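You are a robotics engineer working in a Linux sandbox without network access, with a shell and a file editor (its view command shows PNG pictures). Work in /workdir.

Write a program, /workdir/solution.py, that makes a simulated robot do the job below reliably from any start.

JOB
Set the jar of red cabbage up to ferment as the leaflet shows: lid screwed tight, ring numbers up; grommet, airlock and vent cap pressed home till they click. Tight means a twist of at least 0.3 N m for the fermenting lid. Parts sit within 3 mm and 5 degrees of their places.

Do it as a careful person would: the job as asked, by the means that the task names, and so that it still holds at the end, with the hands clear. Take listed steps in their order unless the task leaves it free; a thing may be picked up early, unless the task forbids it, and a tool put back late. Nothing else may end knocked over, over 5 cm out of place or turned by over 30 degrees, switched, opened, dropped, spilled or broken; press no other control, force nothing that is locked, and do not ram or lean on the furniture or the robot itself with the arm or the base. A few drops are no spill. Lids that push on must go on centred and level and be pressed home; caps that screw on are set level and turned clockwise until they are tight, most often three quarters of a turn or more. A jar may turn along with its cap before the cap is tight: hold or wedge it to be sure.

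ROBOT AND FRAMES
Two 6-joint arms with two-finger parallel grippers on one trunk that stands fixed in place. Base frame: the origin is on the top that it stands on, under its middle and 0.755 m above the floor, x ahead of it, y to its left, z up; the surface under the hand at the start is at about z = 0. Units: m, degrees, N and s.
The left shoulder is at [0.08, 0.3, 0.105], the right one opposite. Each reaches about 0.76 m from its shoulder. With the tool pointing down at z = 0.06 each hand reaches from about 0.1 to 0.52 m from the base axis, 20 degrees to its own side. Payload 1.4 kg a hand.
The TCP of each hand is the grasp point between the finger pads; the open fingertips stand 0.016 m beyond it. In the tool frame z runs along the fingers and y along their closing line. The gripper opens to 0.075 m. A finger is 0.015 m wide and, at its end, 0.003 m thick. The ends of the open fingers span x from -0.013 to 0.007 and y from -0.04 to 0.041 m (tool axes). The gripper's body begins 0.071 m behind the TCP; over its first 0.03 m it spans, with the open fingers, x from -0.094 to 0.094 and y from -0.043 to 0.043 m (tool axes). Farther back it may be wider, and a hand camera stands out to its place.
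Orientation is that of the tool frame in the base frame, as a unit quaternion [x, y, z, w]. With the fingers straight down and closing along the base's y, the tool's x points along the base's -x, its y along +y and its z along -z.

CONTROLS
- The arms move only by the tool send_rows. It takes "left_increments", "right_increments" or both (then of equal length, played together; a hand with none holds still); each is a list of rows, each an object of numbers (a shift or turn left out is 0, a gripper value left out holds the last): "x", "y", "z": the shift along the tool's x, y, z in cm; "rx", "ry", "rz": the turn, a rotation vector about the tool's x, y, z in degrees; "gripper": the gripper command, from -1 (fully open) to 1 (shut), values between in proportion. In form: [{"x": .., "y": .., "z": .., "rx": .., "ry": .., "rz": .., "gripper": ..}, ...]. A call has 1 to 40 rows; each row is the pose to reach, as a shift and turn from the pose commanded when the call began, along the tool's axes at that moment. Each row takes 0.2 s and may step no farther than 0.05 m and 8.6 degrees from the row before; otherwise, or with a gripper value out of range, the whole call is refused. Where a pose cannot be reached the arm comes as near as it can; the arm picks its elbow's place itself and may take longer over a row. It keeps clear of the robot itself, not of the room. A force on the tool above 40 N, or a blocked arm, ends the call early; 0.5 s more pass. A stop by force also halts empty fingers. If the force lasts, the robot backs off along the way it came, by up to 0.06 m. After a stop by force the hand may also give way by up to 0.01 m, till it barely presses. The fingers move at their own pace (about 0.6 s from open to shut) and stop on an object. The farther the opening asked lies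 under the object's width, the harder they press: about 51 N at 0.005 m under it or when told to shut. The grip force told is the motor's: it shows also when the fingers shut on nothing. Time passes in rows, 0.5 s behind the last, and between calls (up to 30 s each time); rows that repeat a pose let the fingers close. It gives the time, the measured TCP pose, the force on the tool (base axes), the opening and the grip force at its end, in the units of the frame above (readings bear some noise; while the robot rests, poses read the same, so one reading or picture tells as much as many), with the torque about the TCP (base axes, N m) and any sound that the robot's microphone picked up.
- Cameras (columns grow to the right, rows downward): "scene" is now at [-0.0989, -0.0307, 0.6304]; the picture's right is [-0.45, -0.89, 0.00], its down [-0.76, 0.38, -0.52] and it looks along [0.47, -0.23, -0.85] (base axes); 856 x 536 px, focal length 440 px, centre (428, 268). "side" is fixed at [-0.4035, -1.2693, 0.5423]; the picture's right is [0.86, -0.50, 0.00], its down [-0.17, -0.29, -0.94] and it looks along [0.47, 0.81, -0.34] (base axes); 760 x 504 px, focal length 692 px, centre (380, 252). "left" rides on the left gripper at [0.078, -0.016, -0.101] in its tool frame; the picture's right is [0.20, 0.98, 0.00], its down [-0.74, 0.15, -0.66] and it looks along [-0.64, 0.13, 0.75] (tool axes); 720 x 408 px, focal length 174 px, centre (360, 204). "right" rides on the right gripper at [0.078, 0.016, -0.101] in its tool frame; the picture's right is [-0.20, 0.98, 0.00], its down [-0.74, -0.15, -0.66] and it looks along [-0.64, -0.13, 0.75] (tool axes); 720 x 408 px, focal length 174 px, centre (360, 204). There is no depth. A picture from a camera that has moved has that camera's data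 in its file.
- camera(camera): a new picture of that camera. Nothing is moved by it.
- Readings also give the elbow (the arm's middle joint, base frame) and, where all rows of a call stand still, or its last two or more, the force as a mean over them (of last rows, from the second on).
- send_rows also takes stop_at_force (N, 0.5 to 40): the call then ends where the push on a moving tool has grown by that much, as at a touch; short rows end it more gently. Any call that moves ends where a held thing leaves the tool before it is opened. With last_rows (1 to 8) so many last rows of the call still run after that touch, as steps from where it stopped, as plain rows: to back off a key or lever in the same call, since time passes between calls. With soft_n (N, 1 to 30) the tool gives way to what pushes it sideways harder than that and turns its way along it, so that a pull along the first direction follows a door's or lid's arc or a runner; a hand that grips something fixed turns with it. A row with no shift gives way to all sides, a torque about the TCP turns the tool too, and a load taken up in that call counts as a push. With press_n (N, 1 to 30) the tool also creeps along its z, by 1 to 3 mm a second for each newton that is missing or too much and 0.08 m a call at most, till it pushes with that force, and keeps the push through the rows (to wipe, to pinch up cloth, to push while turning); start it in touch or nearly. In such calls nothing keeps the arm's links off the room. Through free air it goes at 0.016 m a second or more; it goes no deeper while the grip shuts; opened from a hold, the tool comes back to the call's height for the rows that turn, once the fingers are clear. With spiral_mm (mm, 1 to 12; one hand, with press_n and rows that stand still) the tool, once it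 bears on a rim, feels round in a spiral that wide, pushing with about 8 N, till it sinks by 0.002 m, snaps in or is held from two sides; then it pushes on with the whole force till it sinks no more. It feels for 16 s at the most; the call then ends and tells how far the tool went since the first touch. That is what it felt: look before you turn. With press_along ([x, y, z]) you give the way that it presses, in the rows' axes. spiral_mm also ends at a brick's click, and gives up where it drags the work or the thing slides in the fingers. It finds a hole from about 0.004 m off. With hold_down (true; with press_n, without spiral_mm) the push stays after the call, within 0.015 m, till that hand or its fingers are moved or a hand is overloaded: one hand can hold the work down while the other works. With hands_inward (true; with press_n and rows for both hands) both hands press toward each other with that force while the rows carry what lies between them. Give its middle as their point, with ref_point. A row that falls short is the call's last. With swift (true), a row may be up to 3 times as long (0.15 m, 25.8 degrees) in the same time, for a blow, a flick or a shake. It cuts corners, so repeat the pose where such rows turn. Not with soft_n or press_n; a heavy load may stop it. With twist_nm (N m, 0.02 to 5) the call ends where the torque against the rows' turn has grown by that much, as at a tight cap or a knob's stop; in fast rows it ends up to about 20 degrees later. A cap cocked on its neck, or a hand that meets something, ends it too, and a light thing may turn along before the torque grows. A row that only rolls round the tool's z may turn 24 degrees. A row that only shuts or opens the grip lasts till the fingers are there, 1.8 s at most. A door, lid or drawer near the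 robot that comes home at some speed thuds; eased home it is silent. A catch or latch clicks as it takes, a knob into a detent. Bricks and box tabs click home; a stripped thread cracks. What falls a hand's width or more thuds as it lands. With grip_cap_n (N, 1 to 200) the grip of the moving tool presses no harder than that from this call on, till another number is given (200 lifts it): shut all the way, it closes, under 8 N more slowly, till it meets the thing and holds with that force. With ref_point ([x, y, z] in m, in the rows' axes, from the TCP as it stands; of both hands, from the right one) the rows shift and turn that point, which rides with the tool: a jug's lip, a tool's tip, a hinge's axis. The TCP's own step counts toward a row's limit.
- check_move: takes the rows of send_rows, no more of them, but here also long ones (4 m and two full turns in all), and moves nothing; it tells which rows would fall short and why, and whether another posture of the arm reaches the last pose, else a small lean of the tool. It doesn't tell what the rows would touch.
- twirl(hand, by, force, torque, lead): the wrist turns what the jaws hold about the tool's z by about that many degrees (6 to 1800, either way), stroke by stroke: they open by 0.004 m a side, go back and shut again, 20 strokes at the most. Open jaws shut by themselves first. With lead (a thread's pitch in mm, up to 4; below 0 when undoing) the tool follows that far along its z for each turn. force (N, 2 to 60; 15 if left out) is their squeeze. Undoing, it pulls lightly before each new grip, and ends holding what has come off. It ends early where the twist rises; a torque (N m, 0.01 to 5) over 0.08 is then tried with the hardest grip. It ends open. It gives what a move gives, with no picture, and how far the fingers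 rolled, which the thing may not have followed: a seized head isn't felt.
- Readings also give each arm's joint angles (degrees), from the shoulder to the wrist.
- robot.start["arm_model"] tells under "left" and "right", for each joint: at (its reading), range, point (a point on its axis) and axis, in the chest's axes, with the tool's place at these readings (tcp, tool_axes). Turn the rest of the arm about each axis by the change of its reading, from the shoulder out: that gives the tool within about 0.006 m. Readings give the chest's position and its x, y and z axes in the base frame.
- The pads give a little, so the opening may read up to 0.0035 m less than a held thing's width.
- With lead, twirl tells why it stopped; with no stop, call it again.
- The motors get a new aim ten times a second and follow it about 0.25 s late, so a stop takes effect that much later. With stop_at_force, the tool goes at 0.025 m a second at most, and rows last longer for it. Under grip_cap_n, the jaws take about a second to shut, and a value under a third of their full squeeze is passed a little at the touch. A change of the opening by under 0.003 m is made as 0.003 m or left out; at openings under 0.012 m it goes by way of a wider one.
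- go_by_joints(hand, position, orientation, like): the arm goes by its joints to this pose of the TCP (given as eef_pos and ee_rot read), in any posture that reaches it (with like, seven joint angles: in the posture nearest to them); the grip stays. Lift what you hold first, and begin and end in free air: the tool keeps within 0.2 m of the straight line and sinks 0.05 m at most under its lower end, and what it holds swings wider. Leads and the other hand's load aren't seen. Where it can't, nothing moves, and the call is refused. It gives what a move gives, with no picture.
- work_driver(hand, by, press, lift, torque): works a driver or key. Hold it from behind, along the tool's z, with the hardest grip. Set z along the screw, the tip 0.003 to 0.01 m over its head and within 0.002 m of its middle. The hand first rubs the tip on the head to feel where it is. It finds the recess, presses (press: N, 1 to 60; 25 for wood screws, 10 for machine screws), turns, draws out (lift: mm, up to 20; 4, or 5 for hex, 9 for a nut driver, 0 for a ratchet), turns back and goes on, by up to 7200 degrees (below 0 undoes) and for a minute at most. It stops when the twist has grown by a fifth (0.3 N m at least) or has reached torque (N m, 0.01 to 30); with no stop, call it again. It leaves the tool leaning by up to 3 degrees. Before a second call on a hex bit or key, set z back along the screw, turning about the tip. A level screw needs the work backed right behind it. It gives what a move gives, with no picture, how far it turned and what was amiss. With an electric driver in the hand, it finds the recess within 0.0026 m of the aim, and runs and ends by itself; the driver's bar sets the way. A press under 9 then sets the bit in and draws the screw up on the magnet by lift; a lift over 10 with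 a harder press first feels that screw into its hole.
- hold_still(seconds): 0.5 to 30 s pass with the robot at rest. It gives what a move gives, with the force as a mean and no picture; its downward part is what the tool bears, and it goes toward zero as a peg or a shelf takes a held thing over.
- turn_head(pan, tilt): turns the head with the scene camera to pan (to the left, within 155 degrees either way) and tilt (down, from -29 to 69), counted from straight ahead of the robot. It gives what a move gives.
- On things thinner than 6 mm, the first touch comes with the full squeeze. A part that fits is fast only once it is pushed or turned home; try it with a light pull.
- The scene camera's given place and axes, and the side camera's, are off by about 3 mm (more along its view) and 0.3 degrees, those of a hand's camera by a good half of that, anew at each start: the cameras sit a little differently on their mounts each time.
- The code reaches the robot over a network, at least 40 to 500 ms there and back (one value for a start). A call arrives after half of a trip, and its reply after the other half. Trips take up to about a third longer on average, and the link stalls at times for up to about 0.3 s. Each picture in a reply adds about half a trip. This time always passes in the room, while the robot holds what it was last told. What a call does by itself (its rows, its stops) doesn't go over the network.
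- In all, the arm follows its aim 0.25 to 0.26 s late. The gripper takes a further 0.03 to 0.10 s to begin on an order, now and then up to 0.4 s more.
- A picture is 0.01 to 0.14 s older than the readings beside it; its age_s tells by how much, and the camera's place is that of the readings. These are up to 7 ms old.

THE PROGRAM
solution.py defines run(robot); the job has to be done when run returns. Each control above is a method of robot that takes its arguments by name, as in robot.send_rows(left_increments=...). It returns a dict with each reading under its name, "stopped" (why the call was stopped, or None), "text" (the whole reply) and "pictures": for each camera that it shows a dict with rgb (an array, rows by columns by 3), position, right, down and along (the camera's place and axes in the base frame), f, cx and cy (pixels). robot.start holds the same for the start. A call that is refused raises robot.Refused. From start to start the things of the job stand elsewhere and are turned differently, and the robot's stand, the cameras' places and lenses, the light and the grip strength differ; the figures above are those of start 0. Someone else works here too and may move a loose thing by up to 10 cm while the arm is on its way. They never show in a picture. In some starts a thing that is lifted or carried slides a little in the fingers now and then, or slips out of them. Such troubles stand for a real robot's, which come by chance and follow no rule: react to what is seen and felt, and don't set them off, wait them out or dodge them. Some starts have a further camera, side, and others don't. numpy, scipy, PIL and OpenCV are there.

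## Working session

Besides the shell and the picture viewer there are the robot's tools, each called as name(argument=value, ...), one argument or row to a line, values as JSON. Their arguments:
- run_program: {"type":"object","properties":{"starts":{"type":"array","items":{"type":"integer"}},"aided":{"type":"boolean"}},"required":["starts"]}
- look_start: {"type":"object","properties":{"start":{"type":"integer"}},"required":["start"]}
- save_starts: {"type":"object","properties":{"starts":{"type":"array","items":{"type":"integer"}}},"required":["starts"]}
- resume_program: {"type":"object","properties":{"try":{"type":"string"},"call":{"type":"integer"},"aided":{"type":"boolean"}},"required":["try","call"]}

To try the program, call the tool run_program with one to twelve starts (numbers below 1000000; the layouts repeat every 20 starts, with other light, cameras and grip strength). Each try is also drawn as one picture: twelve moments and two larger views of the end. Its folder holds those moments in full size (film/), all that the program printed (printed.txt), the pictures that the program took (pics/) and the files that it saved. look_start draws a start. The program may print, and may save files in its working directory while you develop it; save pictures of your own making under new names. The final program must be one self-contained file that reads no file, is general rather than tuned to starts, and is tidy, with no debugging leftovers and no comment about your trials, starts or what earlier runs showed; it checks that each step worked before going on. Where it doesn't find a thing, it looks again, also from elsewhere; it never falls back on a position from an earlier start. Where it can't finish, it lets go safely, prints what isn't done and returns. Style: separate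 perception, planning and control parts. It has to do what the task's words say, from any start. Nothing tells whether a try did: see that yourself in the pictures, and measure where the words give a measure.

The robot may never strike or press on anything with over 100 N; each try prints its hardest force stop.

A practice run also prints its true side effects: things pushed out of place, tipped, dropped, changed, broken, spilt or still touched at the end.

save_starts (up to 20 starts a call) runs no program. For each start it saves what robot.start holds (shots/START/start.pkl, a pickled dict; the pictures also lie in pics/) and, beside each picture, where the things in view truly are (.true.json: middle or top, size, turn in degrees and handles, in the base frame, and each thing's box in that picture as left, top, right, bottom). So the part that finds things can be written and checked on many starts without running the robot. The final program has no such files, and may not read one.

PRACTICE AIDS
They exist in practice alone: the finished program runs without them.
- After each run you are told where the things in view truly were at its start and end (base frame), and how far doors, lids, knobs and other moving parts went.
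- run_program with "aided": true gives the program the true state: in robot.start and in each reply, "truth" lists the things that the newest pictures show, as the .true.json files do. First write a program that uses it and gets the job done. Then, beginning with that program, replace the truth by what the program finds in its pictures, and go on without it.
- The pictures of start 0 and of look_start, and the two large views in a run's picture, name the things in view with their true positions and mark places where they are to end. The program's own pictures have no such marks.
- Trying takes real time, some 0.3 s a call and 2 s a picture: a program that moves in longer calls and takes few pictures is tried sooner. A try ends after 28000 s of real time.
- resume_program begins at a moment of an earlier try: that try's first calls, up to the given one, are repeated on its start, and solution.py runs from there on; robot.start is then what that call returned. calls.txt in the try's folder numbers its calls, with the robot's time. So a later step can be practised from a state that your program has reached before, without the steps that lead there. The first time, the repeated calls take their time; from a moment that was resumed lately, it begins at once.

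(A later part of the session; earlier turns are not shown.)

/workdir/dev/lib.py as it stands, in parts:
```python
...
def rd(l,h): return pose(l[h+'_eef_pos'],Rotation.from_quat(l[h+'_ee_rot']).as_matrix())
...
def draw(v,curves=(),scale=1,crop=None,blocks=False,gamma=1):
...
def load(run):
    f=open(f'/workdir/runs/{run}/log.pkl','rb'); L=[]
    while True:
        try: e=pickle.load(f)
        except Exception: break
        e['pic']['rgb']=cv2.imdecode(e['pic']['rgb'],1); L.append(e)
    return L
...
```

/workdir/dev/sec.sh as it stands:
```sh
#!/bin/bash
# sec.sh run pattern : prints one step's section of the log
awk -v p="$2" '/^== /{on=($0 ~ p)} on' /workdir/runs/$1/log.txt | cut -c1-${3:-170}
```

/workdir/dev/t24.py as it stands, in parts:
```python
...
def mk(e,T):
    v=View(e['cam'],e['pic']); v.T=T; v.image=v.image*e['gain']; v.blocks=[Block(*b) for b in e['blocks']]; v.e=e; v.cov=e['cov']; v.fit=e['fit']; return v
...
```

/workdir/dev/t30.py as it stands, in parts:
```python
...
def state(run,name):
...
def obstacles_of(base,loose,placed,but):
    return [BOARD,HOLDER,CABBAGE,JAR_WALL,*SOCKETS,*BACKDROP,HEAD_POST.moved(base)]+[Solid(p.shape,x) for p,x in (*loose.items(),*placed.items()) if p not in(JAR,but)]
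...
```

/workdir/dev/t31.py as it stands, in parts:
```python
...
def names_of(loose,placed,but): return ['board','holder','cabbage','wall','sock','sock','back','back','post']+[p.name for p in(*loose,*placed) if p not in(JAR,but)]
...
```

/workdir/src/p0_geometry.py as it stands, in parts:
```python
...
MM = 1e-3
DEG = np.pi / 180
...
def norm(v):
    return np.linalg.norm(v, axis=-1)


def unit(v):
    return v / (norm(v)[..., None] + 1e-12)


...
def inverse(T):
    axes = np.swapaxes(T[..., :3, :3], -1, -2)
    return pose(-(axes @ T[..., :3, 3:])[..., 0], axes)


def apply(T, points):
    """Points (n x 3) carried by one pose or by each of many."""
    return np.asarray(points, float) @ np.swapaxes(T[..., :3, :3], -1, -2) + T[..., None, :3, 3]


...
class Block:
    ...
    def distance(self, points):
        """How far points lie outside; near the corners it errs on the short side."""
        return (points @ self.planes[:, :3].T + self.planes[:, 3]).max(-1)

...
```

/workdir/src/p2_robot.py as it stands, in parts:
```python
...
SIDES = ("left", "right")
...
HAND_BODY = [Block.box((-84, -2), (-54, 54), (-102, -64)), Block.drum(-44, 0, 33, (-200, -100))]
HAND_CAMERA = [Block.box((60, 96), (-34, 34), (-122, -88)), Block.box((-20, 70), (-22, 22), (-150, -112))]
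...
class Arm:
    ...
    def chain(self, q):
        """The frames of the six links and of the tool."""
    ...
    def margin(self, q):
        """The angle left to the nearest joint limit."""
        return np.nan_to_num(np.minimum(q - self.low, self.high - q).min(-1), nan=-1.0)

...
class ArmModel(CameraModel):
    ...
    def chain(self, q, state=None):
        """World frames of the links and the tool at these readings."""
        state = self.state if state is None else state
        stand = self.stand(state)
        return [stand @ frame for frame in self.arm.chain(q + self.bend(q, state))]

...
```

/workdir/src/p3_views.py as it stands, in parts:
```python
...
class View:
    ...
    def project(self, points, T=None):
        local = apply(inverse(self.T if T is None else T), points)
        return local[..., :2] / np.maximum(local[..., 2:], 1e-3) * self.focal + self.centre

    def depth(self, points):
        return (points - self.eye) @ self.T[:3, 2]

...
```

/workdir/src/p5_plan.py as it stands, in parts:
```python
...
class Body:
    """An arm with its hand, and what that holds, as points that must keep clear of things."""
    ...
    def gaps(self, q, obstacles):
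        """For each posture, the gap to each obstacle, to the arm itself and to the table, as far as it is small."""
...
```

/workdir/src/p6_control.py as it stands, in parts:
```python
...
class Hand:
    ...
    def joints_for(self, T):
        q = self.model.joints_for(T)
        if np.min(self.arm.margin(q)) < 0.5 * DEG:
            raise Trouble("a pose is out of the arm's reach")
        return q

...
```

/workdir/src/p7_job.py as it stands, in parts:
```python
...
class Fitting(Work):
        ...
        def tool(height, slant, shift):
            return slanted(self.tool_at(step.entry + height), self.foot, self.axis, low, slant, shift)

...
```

```bash
cd /workdir && dev/sec.sh 026_start75 cap | head -40; dev/sec.sh 026_start75 ring | head -24;  dev/sec.sh 026_start67 ring | head -24
```

```text
== vent cap t=709 resume at 412 cpu 56
grasp plan_transfer right lean 30 cost 4.2
  look c418 pics [129, 111] cap q0.74 (m0.65 s0.80 sh2.0) at [ -35.6 -332.4    5.8] tilt 0.6 | true [ -35. -334.    6.] tilt 0
  look c420 pics [130, 129] cap q0.67 (m0.58 s0.74 sh1.6) at [ -34.9 -332.1    5.9] tilt 0.8 | true [ -35. -334.    6.] tilt 0
  at grasp [-0.73  0.3  -1.31  0.05  0.06  0.45]
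  look c422 pics [131] cap q0.35 (m0.34 s0.56 sh0.5) at [ -41.7 -339.8    7. ] tilt 10.8 | true [ -35. -334.    6.] tilt 0
spot vent cap cap q0.43 (m0.29 s0.53 sh1.1) at [ -37.8 -328.2   11.5] tilt 21.2 | true [ -35. -334.    6.] tilt 0
spot vent cap cap q0.85 (m0.75 s0.92 sh3.0) at [ -36.3 -332.4    9.1] tilt 2.6 | true [ -35. -334.    6.] tilt 0
grasp plan_transfer right lean 30 cost 4.2
  look c444 pics [142, 140, 141] cap q0.78 (m0.67 s0.85 sh3.0) at [ -35.  -332.8    5.9] tilt 1.1 | true [ -35. -334.    6.] tilt 0
  look c446 pics [143, 142] cap q0.70 (m0.60 s0.77 sh1.6) at [ -34.6 -332.3    5.8] tilt 1.1 | true [ -35. -334.    6.] tilt 0
  at grasp [ 0.26 -0.25 -1.15  0.2   0.01 -0.48]
  look c448 pics [144] cap q0.51 (m0.70 s0.76 sh0.4) at [ -38.6 -339.5    8.2] tilt 15.7 | true [ -35. -334.    6.] tilt 0
spot vent cap cap q0.65 (m0.70 s0.69 sh0.9) at [ -36.8 -334.3   10.8] tilt 17.6 | true [ -35. -334.    6.] tilt 0
grasp plan_transfer right lean 36 cost 2.6
  look c452 pics [146, 144, 145] cap q0.67 (m0.72 s0.63 sh1.9) at [ -35.  -334.    10.1] tilt 18.5 | true [ -35. -334.    6.] tilt 0
  look c454 pics [147, 146] cap q0.72 (m0.78 s0.68 sh2.0) at [ -35.2 -337.8    5. ] tilt 14.4 | true [ -35. -334.    6.] tilt 0
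  at grasp [-0.96 -0.48 -1.63  0.24  0.19 -0.25]
  look c456 pics [148] cap q0.64 (m0.71 s0.66 sh0.9) at [ -35.4 -345.4    0.8] tilt 13.4 | true [ -35. -334.    6.] tilt 0
spot vent cap cap q0.67 (m0.56 s0.75 sh1.6) at [ -34.3 -334.8    4. ] tilt 1.9 | true [ -35. -334.    6.] tilt 0
grasp plan_transfer right lean 30 cost 4.1
  look c460 pics [150, 148, 149] cap q0.67 (m0.57 s0.74 sh2.6) at [ -34.3 -333.5    5.3] tilt 1.0 | true [ -35. -334.    6.] tilt 0
  look c462 pics [151, 150] cap q0.68 (m0.60 s0.74 sh1.8) at [ -34.3 -333.3    5.4] tilt 1.0 | true [ -35. -334.    6.] tilt 0
  at grasp [-1.07  0.03  0.06  0.12  0.12  0.06]
  look c464 pics [152] cap q0.34 (m0.25 s0.60 sh0.5) at [ -35.1 -336.2    4.5] tilt 5.4 | true [ -35. -334.    6.] tilt 0
spot vent cap cap q0.48 (m0.38 s0.62 sh0.8) at [ -37.9 -330.    20.8] tilt 11.6 | true [ -35. -334.    6.] tilt 0
grasp plan_transfer right lean 30 cost 3.2
  look c468 pics [154, 153] cap q0.42 (m0.40 s0.44 sh1.4) at [ -34.9 -331.6   18.6] tilt 10.3 | true [ -35. -334.    6.] tilt 0
  look c470 pics [155] cap q0.33 (m0.29 s0.35 sh1.0) at [ -35.3 -332.1   17.2] tilt 4.1 | true [ -35. -334.    6.] tilt 0
spot vent cap cap q0.65 (m0.59 s0.69 sh1.8) at [ -35.  -334.8    4.7] tilt 2.6 | true [ -35. -334.    6.] tilt 0
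grasp plan_transfer right lean 30 cost 4.1
  look c474 pics [157, 155, 156] cap q0.68 (m0.62 s0.73 sh2.8) at [ -35.  -333.3    5.5] tilt 1.3 | true [ -35. -334.    6.] tilt 0
  look c476 pics [158, 157] cap q0.72 (m0.63 s0.78 sh1.8) at [ -34.4 -333.4    5.4] tilt 1.3 | true [ -35. -334.    6.] tilt 0
  at grasp [-0.71  0.22 -0.44  0.22  0.01 -0.  ]
  look c478 pics [159] cap q0.34 (m0.56 s0.51 sh0.3) at [ -37.2 -343.2    8.9] tilt 2.9 | true [ -35. -334.    6.] tilt 0
spot vent cap cap q0.52 (m0.31 s0.66 sh1.4) at [ -30.2 -324.3    9.9] tilt 29.5 | true [ -35. -334.    6.] tilt 0
grasp plan_transfer right lean 36 cost 2.6
  look c482 pics [161] cap q0.83 (m0.91 s0.78 sh1.0) at [ -34.4 -335.4    7. ] tilt 17.2 | true [ -35. -334.    6.] tilt 0
spot vent cap cap q0.84 (m0.75 s0.89 sh2.0) at [ -34.4 -334.6    4.2] tilt 3.2 | true [ -35. -334.    6.] tilt 0
TROUBLE the vent cap could not be approached true [ -35. -334.    6.] tilt 0
== day counter ring t=346 resume at 211 cpu 24
grasp plan_transfer right lean 32 cost 6.8
  look c217 pics [63, 2, 8] ring q0.78 (m0.76 s0.79 sh2.8) at [101.1 -46.3  17.2] tilt 0.3 | true [102. -47.  17.] tilt 0
  look c219 pics [64, 63] ring q0.73 (m0.73 s0.73 sh2.0) at [100.6 -45.9  16.6] tilt 0.3 | true [102. -47.  17.] tilt 0
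  at grasp [ -9.47   3.19 -12.41   0.28  -2.7    1.08]
  look c221 pics [65, 63, 64] ring q0.73 (m0.71 s0.73 sh3.0) at [100.7 -45.4  16.3] tilt 0.8 | true [102. -47.  17.] tilt 0
  at grasp [ -9.47   4.16 -11.56  -1.87  -3.47   1.33]
  closed 50.9 force 22.1
  watcher left
    merits [0.96 0.95 1.03]
  measure c231 pics [66, 67] ring q0.23 (m-0.06 s0.43 sh1.9) at [  7.1   6.9 202.6] tilt 9.6 | true [  6.   6. 216.] tilt 6 moved [ 2.4  -0.58  6.05  8.49 -6.52]
       lid s0.82 sh1.9 cam [-0.9  0.2 -0.3]
TROUBLE the day counter ring is not seen in the hand true [  6.   6. 216.] tilt 6
  setting down at [-40. 200.  17.] [-0. -0.  1.] cost 3.3
grasp plan_transfer right lean 25 cost 2.9
  look c243 pics [69] ring q0.81 (m0.86 s0.78 sh1.0) at [-41.3 201.2  16.9] tilt 0.5 | true [-42. 201.  17.] tilt 0
  look c245 pics [70, 69] ring q0.76 (m0.79 s0.74 sh2.0) at [-40.4 201.8  16.5] tilt 0.6 | true [-42. 201.  17.] tilt 0
  at grasp [-0.65  0.01 -0.86 -0.07  0.19  0.01]
  look c247 pics [71, 69, 70] ring q0.71 (m0.73 s0.69 sh3.0) at [-40.1 201.8  16.4] tilt 0.5 | true [-42. 201.  17.] tilt 0
  at grasp [-0.49  0.14 -0.63  0.9  -1.06 -0.38]
  closed 50.9 force 21.2
  watcher left
    merits [1.39 1.2  1.4 ]
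  measure c254 pics [72, 73] ring q0.61 (m0.54 s0.66 sh1.6) at [  2.3   1.3 200.6] tilt 1.5 | true [  2.   2. 200.] tilt 1 moved [-1.35 -0.38  1.68  0.77 -1.36]
== day counter ring t=366 resume at 239 cpu 27
grasp plan_transfer right lean 25 cost 5.6
  look c245 pics [82, 60, 53] ring q0.86 (m0.88 s0.84 sh2.8) at [-128.9 -124.5   14.7] tilt 20.9 | true [-130. -124.   14.] tilt 21
  key right hand out of reach, approached as far as the arm can row 5 (row 5: the arm would meet the robot's body; short by 0.009 m and 3.0 degrees)
TROUBLE right hand out of reach, approached as far as the arm can true [-130. -124.   14.] tilt 21
grasp plan_transfer left lean 25 cost 5.7
  look c252 pics [83, 60, 53] ring q0.80 (m0.79 s0.82 sh2.8) at [-128.9 -124.8   13.6] tilt 21.5 | true [-130. -124.   14.] tilt 21
  look c254 pics [84, 83] ring q0.76 (m0.71 s0.80 sh2.0) at [-129.9 -125.3   11.8] tilt 20.4 | true [-130. -124.   14.] tilt 21
  at grasp [-1.82  2.73 -7.31 -0.89 -0.16  0.13]
  look c256 pics [85, 83, 84] ring q0.74 (m0.67 s0.79 sh3.0) at [-130.1 -125.6   11.6] tilt 20.0 | true [-130. -124.   14.] tilt 21
  at grasp [ 0.44 -0.32  0.95 -0.02  0.84  0.05]
  closed 50.5 force 25.9
  watcher right
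    merits [1.32 1.25 1.33]
  measure c266 pics [86, 87] ring q0.54 (m0.51 s0.57 sh1.6) at [ -1.   -1.2 200.9] tilt 1.8 | true [ -2.   0. 202.] tilt 1 moved [ 0.1  -1.12  1.8  -1.82 -0.12]
       lid s0.78 sh1.9 cam [-0.4  0.2 -0.6]
  offset [-1.1  -1.31 74.62] entry 49.0 tilt 1.8
    merits [1.37 1.37 1.36]
  measure c269 pics [88, 89] ring q0.59 (m0.47 s0.67 sh1.6) at [  2.9   1.7 177.9] tilt 7.0 | true [  2.   3. 179.] tilt 7 moved [-0.78  1.06  0.61 -0.34  0.63]
       lid s0.79 sh1.7 cam [-0.2  0.7 -0.1]
  offset [ 2.38  1.41 51.65] entry 49.0 tilt 7.0
  poised [-0.25  0.29  0.34 -0.42  0.19]
  lowered [0.82 0.57 0.  ] [-0.85 -1.5  37.42] [2.9, -3.2, 4.6]
    merits [1.41 1.43 1.46]
```

```bash
cd /workdir && dev/sec.sh 026_start69 'grommet|airlock|cap' | grep -vE "merits|^       " | cut -c1-160
```

```text
== grommet t=341 resume at 230 cpu 26
grasp plan_transfer right lean 32 cost 3.9
  look c236 pics [74, 11, 8] grommet q0.89 (m0.86 s0.92 sh3.0) at [-89.4 -56.7  20.6] tilt 0.6 | true [-89. -56.  21.] tilt 0
  look c238 pics [75, 74] grommet q0.79 (m0.71 s0.83 sh2.0) at [-90.2 -57.7  20.8] tilt 0.6 | true [-89. -56.  21.] tilt 0
  at grasp [ 0.66 -0.17 -0.23  0.11  0.29 -0.3 ]
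  look c240 pics [76, 74, 75] grommet q0.70 (m0.58 s0.77 sh3.0) at [-90.1 -57.9  20.9] tilt 0.9 | true [-89. -56.  21.] tilt 0
  at grasp [ 0.02 -0.92 -0.22 -0.08  0.61 -0.04]
  closed 18.5 force 5.6
  watcher left
  measure c246 pics [77, 78] grommet q0.52 (m0.36 s0.65 sh0.9) at [  1.4   3.7 203.9] tilt 0.7 | true [  1.   4. 204.] tilt 2 moved [ 2.39 -0.22 -0.61 -0.32 -0.
  offset [ 1.45  3.72 74.07] entry 49.0 tilt 0.7
  measure c249 pics [79, 80] grommet q0.55 (m0.45 s0.62 sh1.7) at [ -2.6   1.2 182.2] tilt 8.7 | true [ -3.   1. 183.] tilt 9 moved [-0.21 -0.62 -0.56 -1.96 -1.
  offset [-3.44  2.2  52.5 ] entry 49.0 tilt 8.7
  poised [0.66 0.31 0.03 0.1  0.56]
  lowered [ 0.77 -0.64 -0.  ] [-1.24  0.37 41.67] [2.6, 2.0, 4.3]
  measure c256 pics [81, 82] grommet q0.68 (m0.53 s0.79 sh1.1) at [ -0.1   0.2 171.3] tilt 1.0 | true [  0.   0. 172.] tilt 2 moved [ 0.46 -1.76  0.15 -2.58 -1.
  offset [ 0.    0.26 41.53] entry 49.0 tilt 1.0
  pushed 3 [ 0.83 -0.25 41.39] [-2.1, -2.3, -1.2] open 23.2 true [  0.   0. 172.] tilt 2
  pushed 5 [ 0.14  0.13 40.96] [0.1, 1.4, 6.2] open 23.2 true [  0.   0. 172.] tilt 2
  measure c261 pics [83, 84] grommet q0.65 (m0.52 s0.74 sh1.0) at [ -0.3   0.4 171.3] tilt 1.1 | true [  0.   0. 172.] tilt 2 moved [ 0.28 -0.35  0.33 -2.55 -1.
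  offset [-0.15  0.54 41.49] entry 49.0 tilt 1.1
pressing left lean 26 cost 0.8
  watcher right
  inspect c271 pics [85, 86] grommet q0.78 (m0.76 s0.79 sh1.4) at [ -0.7   0.5 171.6] tilt 1.8 | true [  0.   0. 172.] tilt 0
  poised [ 0.11  0.46  0.29 -0.11  0.13]
  pushed 7 [-1.27 -0.52 39.24] [-0.4, 0.6, 5.6] open 13.0 true [  0.   0. 172.] tilt 0
  pushed 10 [-1.43 -0.37 38.58] [0.0, 0.0, 8.3] open 13.0 true [  0.   0. 172.] tilt 0
  pushed 13 [-2.76 -0.29 37.94] [0.1, -0.2, 11.8] open 13.0 true [  0.   0. 172.] tilt 0
  pushed 16 [-2.98  0.32 37.26] [0.3, -0.8, 15.6] open 13.0 true [  0.   0. 172.] tilt 0
  pushed 19 [-4.14  0.71 36.19] [-1.0, 1.7, 16.0] open 13.0 true [  0.   0. 172.] tilt 0
  pushed 22 [-5.77  0.78 33.71] [0.3, -1.2, 21.3] open 13.0 true [  0.   0. 172.] tilt 0
  key heard snap
  pushed 25 [-6.31  0.39 31.06] [-0.5, 0.4, 23.4] open 13.0 true [  0.   0. 171.] tilt 0
  pushed 4 [-0.66 -0.74 38.17] [1.7, -1.6, 8.1] open 13.0 true [  0.   0. 171.] tilt 0
  inspect c288 pics [87, 88] grommet q0.77 (m0.76 s0.78 sh1.5) at [ -0.4   0.6 170.5] tilt 1.8 | true [  0.   0. 171.] tilt 0
  ended [-0.44  0.59 -0.35] tilt 1.8 fast True
== airlock t=433 resume at 286 cpu 33
grasp plan_transfer right lean -75 cost 5.7
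  look c292 pics [89, 11, 8] airlock q0.79 (m0.69 s0.85 sh3.0) at [-203.1  -30.4   16. ] tilt 89.2 | true [-204.  -30.   16.] tilt 90
  look c294 pics [90, 89] airlock q0.68 (m0.59 s0.74 sh2.0) at [-204.   -30.5   16.3] tilt 89.8 | true [-204.  -30.   16.] tilt 90
  at grasp [ 1.35  0.4  -0.56 -0.02  0.28  0.21]
  look c296 pics [91, 89, 90] airlock q0.62 (m0.55 s0.66 sh3.0) at [-203.7  -30.6   15.6] tilt 90.4 | true [-204.  -30.   16.] tilt 90
  at grasp [ 0.19 -0.13 -0.46  0.24  0.93  0.71]
  closed 30.5 force 45.0
  watcher left
  measure c305 pics [92, 93] airlock q0.61 (m0.44 s0.73 sh1.6) at [  2.1  -0.9 244.1] tilt 1.4 | true [  2.  -2. 244.] tilt 1 moved [-0.33 -0.19 -0.58 -0.47 -0.
  offset [ 1.58 -0.12 43.29] entry 17.0 tilt 1.4
  poised [ 0.3  -0.05 -0.65 -0.09 -0.12]
  measure c308 pics [94, 95] airlock q0.59 (m0.47 s0.68 sh1.7) at [ -0.   -0.3 222.7] tilt 0.4 | true [  0.  -1. 222.] tilt 1 moved [-0.19 -0.94  0.08  0.03  0.
  offset [-0.29 -0.26 21.86] entry 17.0 tilt 0.4
  poised [ 0.08  0.27 -0.39 -0.02 -0.1 ]
  lowered None [-0.77 -0.24  3.59] [-0.6, 0.7, 2.2]
  measure c312 pics [96, 97] airlock q0.57 (m0.41 s0.68 sh1.5) at [ -1.5  -0.  204.1] tilt 1.8 | true [ -1.   0. 204.] tilt 1 moved [ 1.65 -0.92  0.72 -0.71 -1.
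  offset [-2.45  0.67  3.3 ] entry 17.0 tilt 1.8
  pushed 3 [-0.51 -1.12  3.08] [-2.4, 0.7, 2.7] open 30.5 true [  0.   1. 204.] tilt 3
  pushed 5 [-0.67 -1.8   1.21] [-4.2, 1.4, 6.7] open 30.5 true [  0.   2. 204.] tilt 4
  measure c317 pics [98, 99] airlock q0.59 (m0.47 s0.68 sh1.6) at [ -1.4   2.3 204.4] tilt 3.5 | true [  0.   2. 204.] tilt 4 moved [ 1.49 -3.36  2.95 -0.42  2.
  offset [0.2  0.6  3.67] entry 17.0 tilt 3.5
  pushed 7 [-0.48  0.34  4.04] [-0.6, 0.3, 6.2] open 30.5 true [  0.   0. 204.] tilt 1
  pushed 10 [-0.74  0.25  3.52] [-1.1, 1.4, 9.5] open 30.5 true [  1.   1. 204.] tilt 1
  pushed 13 [-1.02 -0.17  2.65] [-0.9, 1.4, 15.8] open 30.5 true [  1.   1. 204.] tilt 1
  key heard snap
  pushed 16 [-1.64 -0.17  1.23] [-1.0, 0.7, 18.1] open 30.5 true [  0.   0. 203.] tilt 1
  pushed 4 [-0.73  1.08  3.6 ] [1.9, -1.1, 4.8] open 30.5 true [  0.   0. 203.] tilt 0
  inspect c327 pics [100, 101] airlock q0.51 (m0.33 s0.63 sh1.7) at [ -0.6   0.8 206.3] tilt 1.6 | true [  0.   0. 203.] tilt 0
  ended [-0.59  0.76  3.3 ] tilt 1.6 fast True
== airlock float t=497 resume at 325 cpu 40
grasp plan_transfer left lean 44 cost 2.5
  key heard pop
  look c331 pics [102, 11, 4] float q0.88 (m0.81 s0.94 sh3.0) at [ -68.5 -264.2   25.5] tilt 0.4 | true [ -70. -262.   26.] tilt 0
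  look c333 pics [103, 102] float q0.92 (m0.88 s0.94 sh2.0) at [ -68.3 -265.4   25.3] tilt 0.2 | true [ -70. -262.   26.] tilt 0
  at grasp [-3.98 -0.41 -4.91  0.1  -0.5  -0.3 ]
  look c335 pics [104, 102, 103] float q0.91 (m0.88 s0.93 sh3.0) at [ -68.3 -265.7   25.3] tilt 0.2 | true [ -70. -262.   26.] tilt 0
  at grasp [-3.   -1.21 -3.   -0.85 -0.37  0.21]
  closed 19.2 force 14.1
  watcher right
  measure c345 pics [105, 106] float q0.80 (m0.74 s0.85 sh1.4) at [ -2.8  -2.3 284.9] tilt 0.3 | true [ -2.  -2. 285.] tilt 1 moved [-1.84 -0.81  5.33  0.28 -0.
  offset [ -2.69  -2.3  106.41] entry 77.0 tilt 0.3
  poised [-0.32  0.55  0.26 -0.14  0.11]
  measure c350 pics [107, 108] float q0.81 (m0.78 s0.83 sh1.4) at [ -0.1   0.3 258.7] tilt 0.9 | true [  0.   1. 258.] tilt 0 moved [-0.21 -0.27  0.3   0.31  0.
  offset [ 0.03  0.44 80.2 ] entry 77.0 tilt 0.9
  poised [-0.03 -0.45 -0.08 -0.2   0.12]
  lowered None [-0.4  -0.96 68.51] [1.7, -3.0, 3.8]
  measure c353 pics [109, 110] float q0.63 (m0.66 s0.79 sh0.7) at [ -0.3  -0.8 245.6] tilt 0.4 | true [  0.   0. 246.] tilt 1 moved [-0.94  0.24 -0.43 -0.1   0.
  offset [-0.39 -0.76 67.15] entry 77.0 tilt 0.4
  poised [-0.52  0.11 -0.13 -0.28  0.13]
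  measure c359 pics [111, 112] float q0.61 (m0.63 s0.80 sh0.7) at [  0.9   0.  244.4] tilt 1.2 | true [  1.   0. 245.] tilt 1 moved [-0.08  0.37  0.1  -0.16  0.
  offset [ 0.9   0.32 65.92] entry 77.0 tilt 1.2
  poised [-0.28  0.14 -0.46 -0.28 -0.02]
  measure c365 pics [113, 114] float q0.64 (m0.69 s0.84 sh0.7) at [  0.6  -0.  244.6] tilt 1.1 | true [  1.   0. 245.] tilt 0 moved [-0.15  0.55  0.04 -0.07  0.
  offset [ 0.59  0.25 66.05] entry 77.0 tilt 1.1
  inspect c369 pics [115, 116] float q0.27 (m-0.02 s0.46 sh1.3) at [  0.1   0.3 246.1] tilt 5.1 | true [  1.   0. 214.] tilt 0
    sunk float 0.100 [0.8  0.4  0.75]
  ended [0.8  0.4  0.75] tilt 0.0 fast True
== vent cap t=559 resume at 367 cpu 47
grasp plan_transfer right lean 44 cost 4.9
  look c373 pics [117, 2, 8] cap q0.90 (m0.80 s0.96 sh3.0) at [ 89.  -64.5  17.2] tilt 0.7 | true [ 89. -65.  18.] tilt 0
  look c375 pics [118, 117] cap q0.68 (m0.47 s0.82 sh2.0) at [ 88.7 -63.4  17.2] tilt 0.2 | true [ 89. -65.  18.] tilt 0
  at grasp [-1.09  0.07 -0.02 -0.26 -0.27 -0.17]
  look c377 pics [119, 117, 118] cap q0.62 (m0.30 s0.84 sh3.0) at [ 88.9 -64.2  17.3] tilt 0.4 | true [ 89. -65.  18.] tilt 0
  at grasp [ 0.15  0.13  0.68 -0.31  0.31  0.87]
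  closed 38.0 force 22.5
  watcher left
  measure c384 pics [120, 121] cap q0.72 (m0.52 s0.86 sh1.6) at [  0.1   0.5 271.3] tilt 1.1 | true [  0.   1. 272.] tilt 1 moved [-1.52  0.65 -0.53 -0.82  0.88
  offset [  0.06   0.44 101.35] entry 77.0 tilt 1.1
  measure c387 pics [122, 123] cap q0.72 (m0.57 s0.83 sh1.5) at [ -3.5   2.5 252.9] tilt 8.3 | true [ -3.   3. 253.] tilt 9 moved [ 0.17 -0.13 -0.46 -0.53 -0.04
  offset [-2.87  1.99 82.94] entry 77.0 tilt 8.3
  poised [ 0.11  0.3  -0.05  0.15 -0.01]
  lowered [-0.77  0.64 -0.  ] [ 0.29 -1.71 70.69] [1.5, 1.9, 4.3]
  measure c391 pics [124, 125] cap q0.74 (m0.58 s0.84 sh1.6) at [ -0.8  -0.6 241.4] tilt 0.2 | true [  0.   0. 241.] tilt 1 moved [ 0.54  1.06  0.79 -0.47 -0.24
  offset [-0.75 -0.57 71.37] entry 77.0 tilt 0.2
  pushed 3 [ 0.13  0.14 71.06] [-1.9, -1.7, -1.0] open 38.0 true [  0.   1. 241.] tilt 0
  pushed 5 [-0.88 -0.44 70.57] [1.1, 0.4, 5.6] open 38.0 true [  0.   0. 241.] tilt 0
  measure c396 pics [126, 127] cap q0.70 (m0.57 s0.78 sh1.6) at [ -0.8  -0.1 241.3] tilt 0.4 | true [  0.   0. 241.] tilt 0 moved [ 0.44  0.05  0.53 -0.04 -0.26
  offset [-0.8  -0.03 71.32] entry 77.0 tilt 0.4
pressing left lean 42 cost 0.9
  watcher right
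  inspect c406 pics [128, 129] cap q0.79 (m0.79 s0.78 sh2.0) at [ -0.2  -0.6 241.2] tilt 0.9 | true [  0.   0. 241.] tilt 0
  poised [ 0.45  0.02  0.68 -0.07  0.02]
  pushed 7 [-2.58  0.41 68.21] [0.8, -1.8, 9.2] open 13.2 true [  0.   1. 241.] tilt 1
  pushed 10 [-3.29 -0.39 66.95] [1.0, -1.6, 11.0] open 13.2 true [  0.   0. 241.] tilt 0
  key heard snap
  pushed 13 [-5.27  1.39 64.35] [-0.4, 1.9, 9.7] open 13.2 true [  0.   1. 240.] tilt 1
  pushed 4 [-0.83 -2.06 67.88] [2.1, -2.3, 8.5] open 13.2 true [  1.  -1. 240.] tilt 1
  inspect c421 pics [130, 131] cap q0.82 (m0.82 s0.82 sh2.0) at [ -0.1  -0.4 240. ] tilt 1.7 | true [  0.   0. 240.] tilt 0
  ended [-0.11 -0.37  1.01] tilt 1.7 fast True
```

```bash
cd /workdir && grep -h "at grasp" runs/025_*/log.txt runs/026_*/log.txt | python3 -c "
import sys,numpy as np
A=np.array([[float(x) for x in l.split('[')[1].split(']')[0].split()] for l in sys.stdin]); n=np.linalg.norm(A[:,:3],axis=1); print(len(A),np.percentile(n,[50,75,90,95,99]))"
for d in runs/025_* runs/026_*; do awk -v d=$d '/^== /{t=$2" "$3} /^grasp/{g=$0} /at grasp/{s=$0; gsub(/[\[\]]/," ",s); split(s,a," "); if(a[3]^2+a[4]^2+a[5]^2>16) print d,t,"|",g,"|",$0}' $d/log.txt; done | cut -c6-170; grep -l "heard pop" runs/*/log.txt; grep -h "key heard" runs/*/log.txt | sort | uniq -c; sed -n 322,334p runs/026_start69/calls.txt | cut -c1-200
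```

```text
281 [1.20041659 1.93385625 2.763657   3.35007463 9.51244891]
025_start41 airlock float | grasp plan_transfer left lean 44 cost 3.5 |   at grasp [-4.62  0.61 -3.81  0.02 -0.23 -0.03]
025_start45 day counter | grasp plan_transfer right lean 25 cost 2.9 |   at grasp [-1.64 -0.69 -3.62 -0.05 -0.25 -0.24]
025_start51 airlock float | grasp plan_transfer right lean 36 cost 2.9 |   at grasp [-1.56 -3.81  0.58  0.53 -0.55 -0.3 ]
026_start64 grommet t=480 | grasp plan_transfer right lean 85 cost 5.8 |   at grasp [ 15.28   2.87 -17.25  -1.46   0.67  -0.49]
026_start67 day counter | grasp plan_transfer left lean 25 cost 5.7 |   at grasp [-1.82  2.73 -7.31 -0.89 -0.16  0.13]
026_start69 stoneware weight | grasp plan_transfer left lean 22 cost 2.8 |   at grasp [-2.21 -1.25 -4.77 -0.02 -0.14  0.06]
026_start69 airlock float | grasp plan_transfer left lean 44 cost 2.5 |   at grasp [-3.98 -0.41 -4.91  0.1  -0.5  -0.3 ]
026_start69 airlock float | grasp plan_transfer left lean 44 cost 2.5 |   at grasp [-3.   -1.21 -3.   -0.85 -0.37  0.21]
026_start75 day counter | grasp plan_transfer right lean 32 cost 6.8 |   at grasp [ -9.47   3.19 -12.41   0.28  -2.7    1.08]
026_start75 day counter | grasp plan_transfer right lean 32 cost 6.8 |   at grasp [ -9.47   4.16 -11.56  -1.87  -3.47   1.33]
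runs/026_start69/log.txt
      1   key heard pop
     46   key heard snap
      1   key heard thud
322 492.1 s send_rows
323 493.6 s send_rows
324 495.0 s send_rows
325 497.1 s send_rows
326 497.2 s camera
327 497.4 s camera
328 506.6 s send_rows
329 507.9 s send_rows
330 514.6 s send_rows
331 514.7 s camera
332 516.8 s send_rows
333 516.9 s camera
334 518.7 s send_rows
```

```bash
cd /workdir && cat > dev/t32.py <<'E'
from t30 import *
from t31 import names_of
from t24 import mk
def at(run,name,n,side):
    models,base,loose,placed,step=state(run,name); L=load(run); e=L[n]
    for h in SIDES: models[h].state=e['states'][h]
    q=models[side].arm.joints_for(rd(e['last'],side)); N=names_of(loose,placed,None)+['self','table']
    g=Body(models[side],e['last'][side+'_grip_width']).gaps(q,obstacles_of(base,loose,placed,None))[0]
    print(n,'q',q/DEG,'margin %.1f'%(models[side].arm.margin(q)/DEG),'tool',models[side].tool(q)[:3,3]/MM,models[side].tool(q)[:3,2],'force',e['last'][side+'_wrist_force'],[(N[i],round(g[i]/MM,1)) for i in np.argsort(g)[:4]],'open',e['last'][side+'_grip_width'])
    return L
L=[at('026_start75','day counter ring',n,'right') for n in(63,64,65)][0]
ims=[draw(mk(L[n],L[n]['T'])) for n in(64,65)]
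L=[at('026_start69','airlock float',n,'right') for n in(99,100)][0]
ims+=[draw(mk(L[n],L[n]['T'])) for n in(100,101)]
[at('026_start69','airlock float',n,'left') for n in(103,104)]
cv2.imwrite('/workdir/v/a.png',np.vstack([np.hstack(ims[:2]),np.hstack(ims[2:])])[...,::-1])
E
python3 dev/t32.py
```

```text
63 q [  19.134  -58.415   58.137   98.658   33.883 -101.532] margin 3.1 tool [104.072 -49.128  94.945] [-0.259  0.462 -0.848] force [-1.5, 0.6, -0.5] [('cabbage', np.float64(19.0)), ('board', np.float64(30.0)), ('holder', np.float64(30.0)), ('wall', np.float64(30.0))] open 0.0694
64 q [ 18.889 -59.274  70.01   85.512  34.957 -96.73 ] margin 16.3 tool [101.526 -48.975  48.453] [-0.243  0.489 -0.838] force [5.0, 0.9, 3.0] [('holder', np.float64(6.1)), ('fermenting lid', np.float64(7.2)), ('day counter ring', np.float64(11.2)), ('wall', np.float64(13.1))] open 0.0694
65 q [ 18.459 -59.95   72.025  83.602  36.412 -95.222] margin 18.2 tool [ 99.419 -48.352  46.387] [-0.238  0.516 -0.823] force [6.0, -3.9, 10.4] [('holder', np.float64(3.7)), ('fermenting lid', np.float64(6.3)), ('day counter ring', np.float64(8.5)), ('wall', np.float64(12.2))] open 0.0694
99 q [ 76.689 -71.91   87.824  84.516 -77.974 -84.655] margin 10.0 tool [ -7.757   4.572 222.945] [ 0.948 -0.247 -0.2  ] force [-4.2, 1.4, 6.7] [('airlock', np.float64(-0.5)), ('post', np.float64(18.6)), ('grommet', np.float64(27.6)), ('board', np.float64(30.0))] open 0.0305
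100 q [ 76.504 -73.776  79.592  93.561 -75.876 -83.352] margin 8.2 tool [ -7.68    0.121 260.642] [ 0.935 -0.259 -0.242] force [-0.9, 0.2, -1.6] [('airlock', np.float64(6.8)), ('post', np.float64(19.1)), ('cabbage', np.float64(30.0)), ('board', np.float64(30.0))] open 0.0405
103 q [-75.098 -43.06   44.47   38.232  -3.19    2.544] margin 32.5 tool [ -71.504 -259.371   58.252] [ 0.123 -0.677 -0.725] force [1.7, -4.5, 1.4] [('airlock float', np.float64(8.0)), ('board', np.float64(29.7)), ('cabbage', np.float64(30.0)), ('holder', np.float64(30.0))] open 0.037
104 q [-74.855 -43.091  46.944  35.065  -3.616   1.989] margin 34.9 tool [ -72.339 -261.402   50.198] [ 0.119 -0.689 -0.715] force [-0.1, -1.5, 1.1] [('airlock float', np.float64(6.3)), ('board', np.float64(21.8)), ('cabbage', np.float64(30.0)), ('holder', np.float64(30.0))] open 0.037
```

View /workdir/v/a.png

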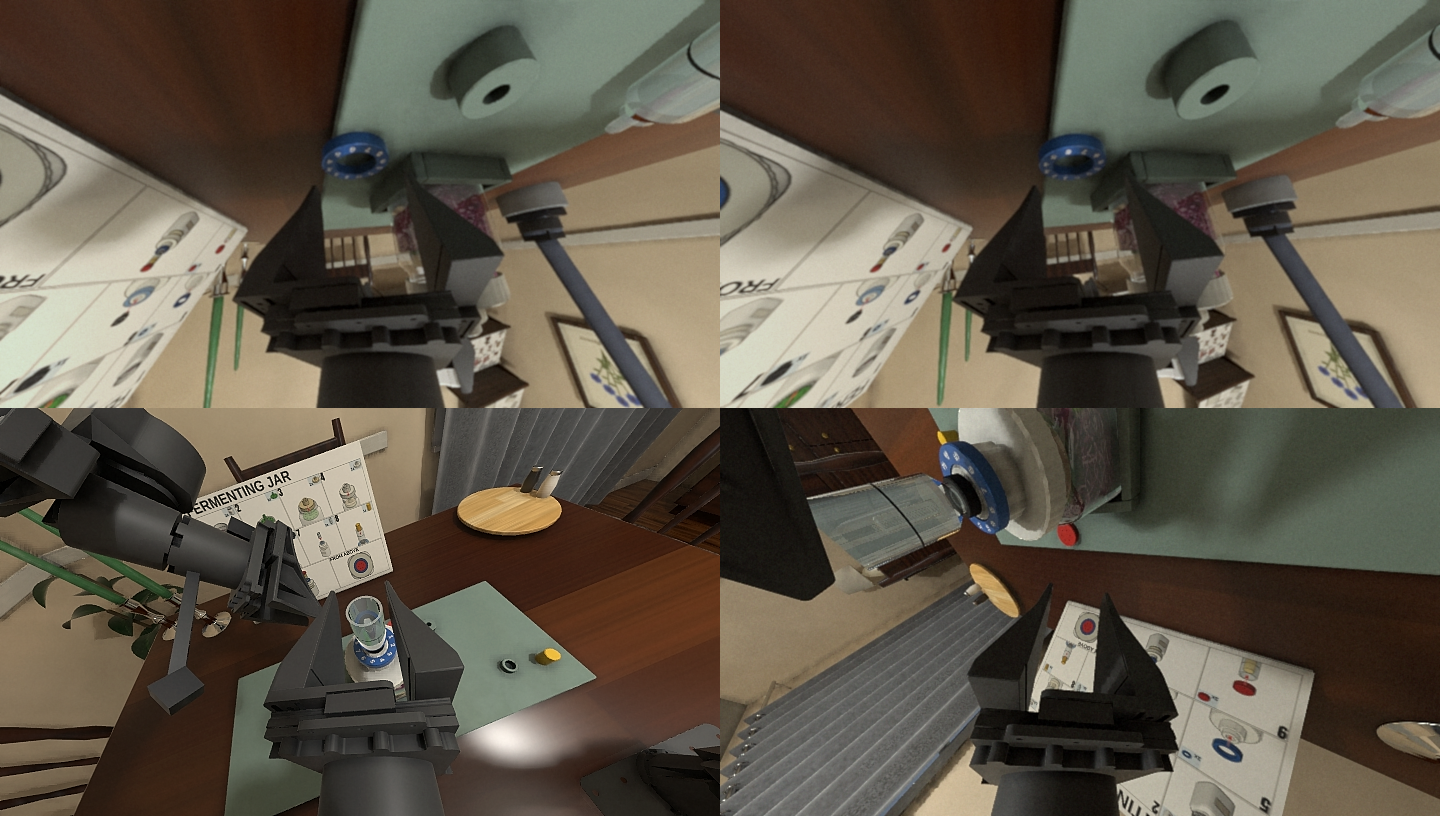

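```bash
cd /workdir && cat > dev/t33.py <<'E'
from t30 import *
from t24 import mk
run='026_start75'; models,base,loose,placed,step=state(run,'day counter ring'); L=load(run)
for n in (64,65):
    e=L[n]; m=models['right']; m.state=e['states']['right']; q=m.arm.joints_for(rd(e['last'],'right')); T=m.tool(q)
    print('moment',e['last']['right_moment'],'force',e['last']['right_wrist_force'])
    a=np.arange(0,360,15)*DEG
    for name,r,z in(('lid rim',44.9,140.4),('lid low',44.9,121.4),('boss',21.5,159),('top',15.8,170.4)):
        P=apply(inverse(T),np.c_[r*np.cos(a),r*np.sin(a),z+0*a]*MM)/MM
        d=np.min([b.distance(P*MM) for b in HAND_BODY+HAND_CAMERA],0); i=np.argsort(d)[:3]; print(n,name,np.round(P[i]),np.round(d[i]/MM,1))
    P=apply(inverse(T),np.array([[56,-56,38],[56,-30,38],[56,0,38],[50,-50,100],[50,-50,130]])*MM)/MM; print(np.round(P))
    print('links',[np.round(f[:3,3]/MM) for f in m.chain(q)])
E
python3 dev/t33.py; ls runs/026_start75/film; ls runs/026_start75/pics | sed -n 120,140p; sed -n 216,224p runs/026_start75/calls.txt
```

```text
moment [0.03, 0.21, 0.09] force [5.0, 0.9, 3.0]
64 lid rim [[-88.  56. -52.]
 [-86.  68. -53.]
 [-93.  46. -49.]] [12.3 13.6 15.1]
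64 lid low [[-76.  67. -37.]
 [-76.  79. -37.]
 [-78.  56. -36.]] [27.  27.4 28.2]
64 boss [[-116.   69.  -56.]
 [-116.   75.  -56.]
 [-117.   64.  -55.]] [32.  32.2 33. ]
64 top [[-127.   70.  -62.]
 [-127.   74.  -62.]
 [-128.   66.  -62.]] [43.  43.1 43.7]
[[ -5.  44.  16.]
 [-25.  33.  29.]
 [-48.  20.  44.]
 [-46.  47. -31.]
 [-62.  47. -56.]]
links [array([-246., -226.,  102.]), array([-227., -219.,  103.]), array([-103., -175.,  331.]), array([132., -95., 286.]), array([126., -97., 212.]), array([126., -97., 212.]), array([102., -49.,  48.])]
moment [0.59, 0.97, 0.37] force [6.0, -3.9, 10.4]
65 lid rim [[-88.  56. -53.]
 [-86.  68. -54.]
 [-93.  46. -50.]] [11.4 13.7 14.5]
65 lid low [[-75.  67. -38.]
 [-75.  79. -38.]
 [-77.  56. -37.]] [25.5 25.8 27. ]
65 boss [[-115.   70.  -56.]
 [-115.   76.  -56.]
 [-117.   65.  -55.]] [31.4 31.5 32.6]
65 top [[-127.   71.  -62.]
 [-127.   75.  -62.]
 [-127.   67.  -62.]] [42.6 42.6 43.4]
[[ -4.  43.  13.]
 [-23.  32.  27.]
 [-46.  20.  42.]
 [-45.  46. -33.]
 [-62.  47. -58.]]
links [array([-245., -226.,  102.]), array([-227., -220.,  103.]), array([-104., -177.,  333.]), array([130., -99., 282.]), array([ 125., -101.,  208.]), array([ 125., -101.,  208.]), array([ 99., -48.,  46.])]
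00_0s.png
01_52s.png
02_93s.png
03_154s.png
04_244s.png
05_346s.png
06_480s.png
07_653s.png
08_771s.png
09_804s.png
10_830s.png
11_942s.png
215_scene.png
228_left.json
228_left.png
229_scene.json
229_scene.png
245_left.json
245_left.png
246_right.json
246_right.png
250_right.json
250_right.png
252_right.json
252_right.png
255_right.json
255_right.png
265_right.json
265_right.png
266_left.json
266_left.png
271_right.json
271_right.png
216 360.9 s send_rows
217 361.2 s camera
218 363.7 s send_rows
219 364.1 s camera
220 366.2 s send_rows
221 366.5 s camera
222 368.2 s send_rows
223 369.6 s send_rows
224 371.1 s send_rows
```

```bash
cd /workdir && cat > dev/t34.py <<'E'
from t30 import *
from t24 import mk
run='026_start75'; L=load(run)
print({k:(v['size'],v['centre']) for k,v in L[-1]['truth'].items() if 'jar' in k})
ims=[]
for n in (67,73,75,49):
    e=L[n]; v=mk(e,e['T']); print(n,e['cam'],e['tag'])
    ims.append(draw(v,blocks=True,gamma=.55))
cv2.imwrite('/workdir/v/a.png',np.vstack([np.hstack(ims[:2]),np.hstack(ims[2:])])[...,::-1])
E
python3 dev/t34.py
```

```text
{'jar of red cabbage': ([0.088, 0.088, 0.125], [0.3, -0.07, 0.075])}
67 left day counter ring
73 left day counter ring
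75 left day counter ring
49 left fermenting lid
```

View /workdir/v/a.png

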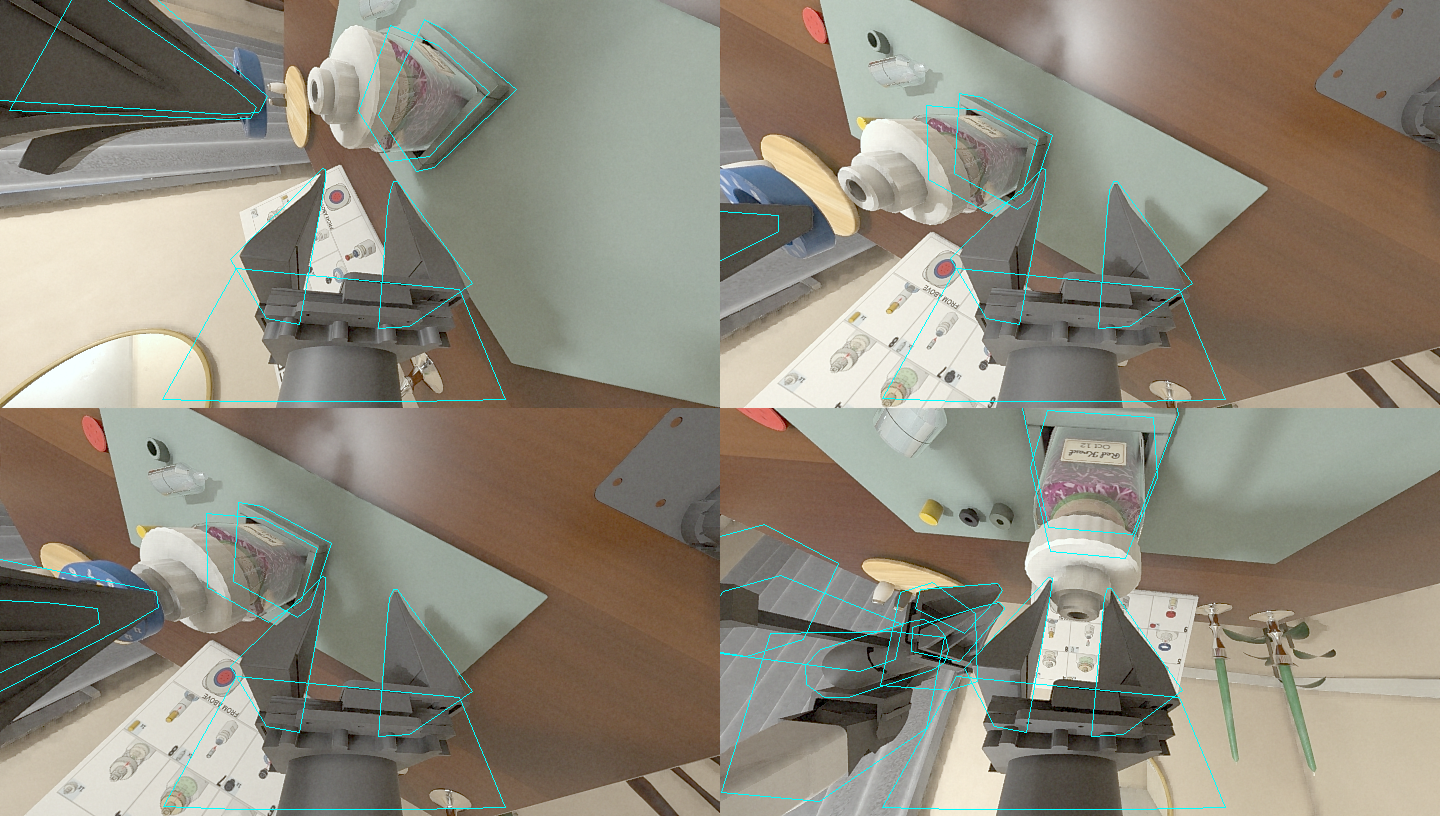

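```bash
cd /workdir && cat > dev/t35.py <<'E'
from t30 import *
from t24 import mk
C=[]
for run in ('026_start75','026_start64','026_start70','026_start76','026_start67','026_start63'):
    models=state(run,'day counter ring')[0]; f=open(f'/workdir/runs/{run}/log.pkl','rb'); n=-1
    while True:
        try: e=pickle.load(f)
        except Exception: break
        n+=1
        for h in SIDES:
            if h==e['cam']: continue
            m=models[h]; m.state=e['states'][h]; T=m.tool(m.arm.joints_for(rd(e['last'],h)))
            P=apply(inverse(e['T'])@T,np.array([(0,0,10),(-95,50,-60),(-95,-50,-60),(-95,50,-100),(-95,-50,-100),(10,50,-100),(10,-50,-100)])*MM)
            p=e['pic']; uv=P[:,:2]/P[:,2:]*p['f']+(p['cx'],p['cy'])
            if (P[:,2]>.03).all() and (uv>0).all() and (uv<(2*p['cx'],2*p['cy'])).all():
                eye=apply(inverse(T),[e['T'][:3,3]])[0]-np.array([-60,0,-60])*MM
                C.append((p['f']/norm(eye),unit(eye),run,n,e,T,h,e['last'][h+'_grip_width']))
ims=[]
for d in ((0,1,0),(0,-1,0),(-1,0,0),(-.7,0,.7),(0,.7,.7),(-.7,.7,0)):
    c=max(C,key=lambda c:c[0]*max(0,c[1]@d)**4*(c[7]>.045)); print(d,c[:4],c[6:]); e=c[4]; e=dict(e,pic=dict(e['pic'],rgb=cv2.imdecode(e['pic']['rgb'],1))); v=mk(e,e['T'])
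    m=v.project(apply(c[5],[(-.05,0,-.05)]))[0]; r=.11*v.focal/v.depth(apply(c[5],[(-.05,0,-.05)]))[0]
    ims.append(cv2.resize(draw(v,[(apply(c[5],np.array([(-88,56,-53),(-88,-56,-53)])*MM),(255,0,0))],scale=3,blocks=True,gamma=.5,crop=(m[0]-r,m[1]-r,m[0]+r,m[1]+r)),(500,500)))
cv2.imwrite('/workdir/v/a.png',np.vstack([np.hstack(ims[:3]),np.hstack(ims[3:])])[...,::-1])
E
python3 dev/t35.py
```

```text
(0, 1, 0) (np.float64(459.9188046403281), array([ 0.28 ,  0.957, -0.07 ]), '026_start64', 113) ('right', 0.0481)
(0, -1, 0) (np.float64(699.592861812126), array([ 0.185, -0.98 ,  0.08 ]), '026_start70', 54) ('left', 0.0452)
(-1, 0, 0) (np.float64(514.0212991769214), array([-0.934,  0.176, -0.311]), '026_start64', 125) ('right', 0.0481)
(-0.7, 0, 0.7) (np.float64(514.0212991769214), array([-0.934,  0.176, -0.311]), '026_start64', 125) ('right', 0.0481)
(0, 0.7, 0.7) (np.float64(597.0222437671475), array([0.481, 0.735, 0.478]), '026_start70', 32) ('right', 0.0751)
(-0.7, 0.7, 0) (np.float64(560.5356178365433), array([-0.77 ,  0.601, -0.213]), '026_start67', 149) ('right', 0.056)
```

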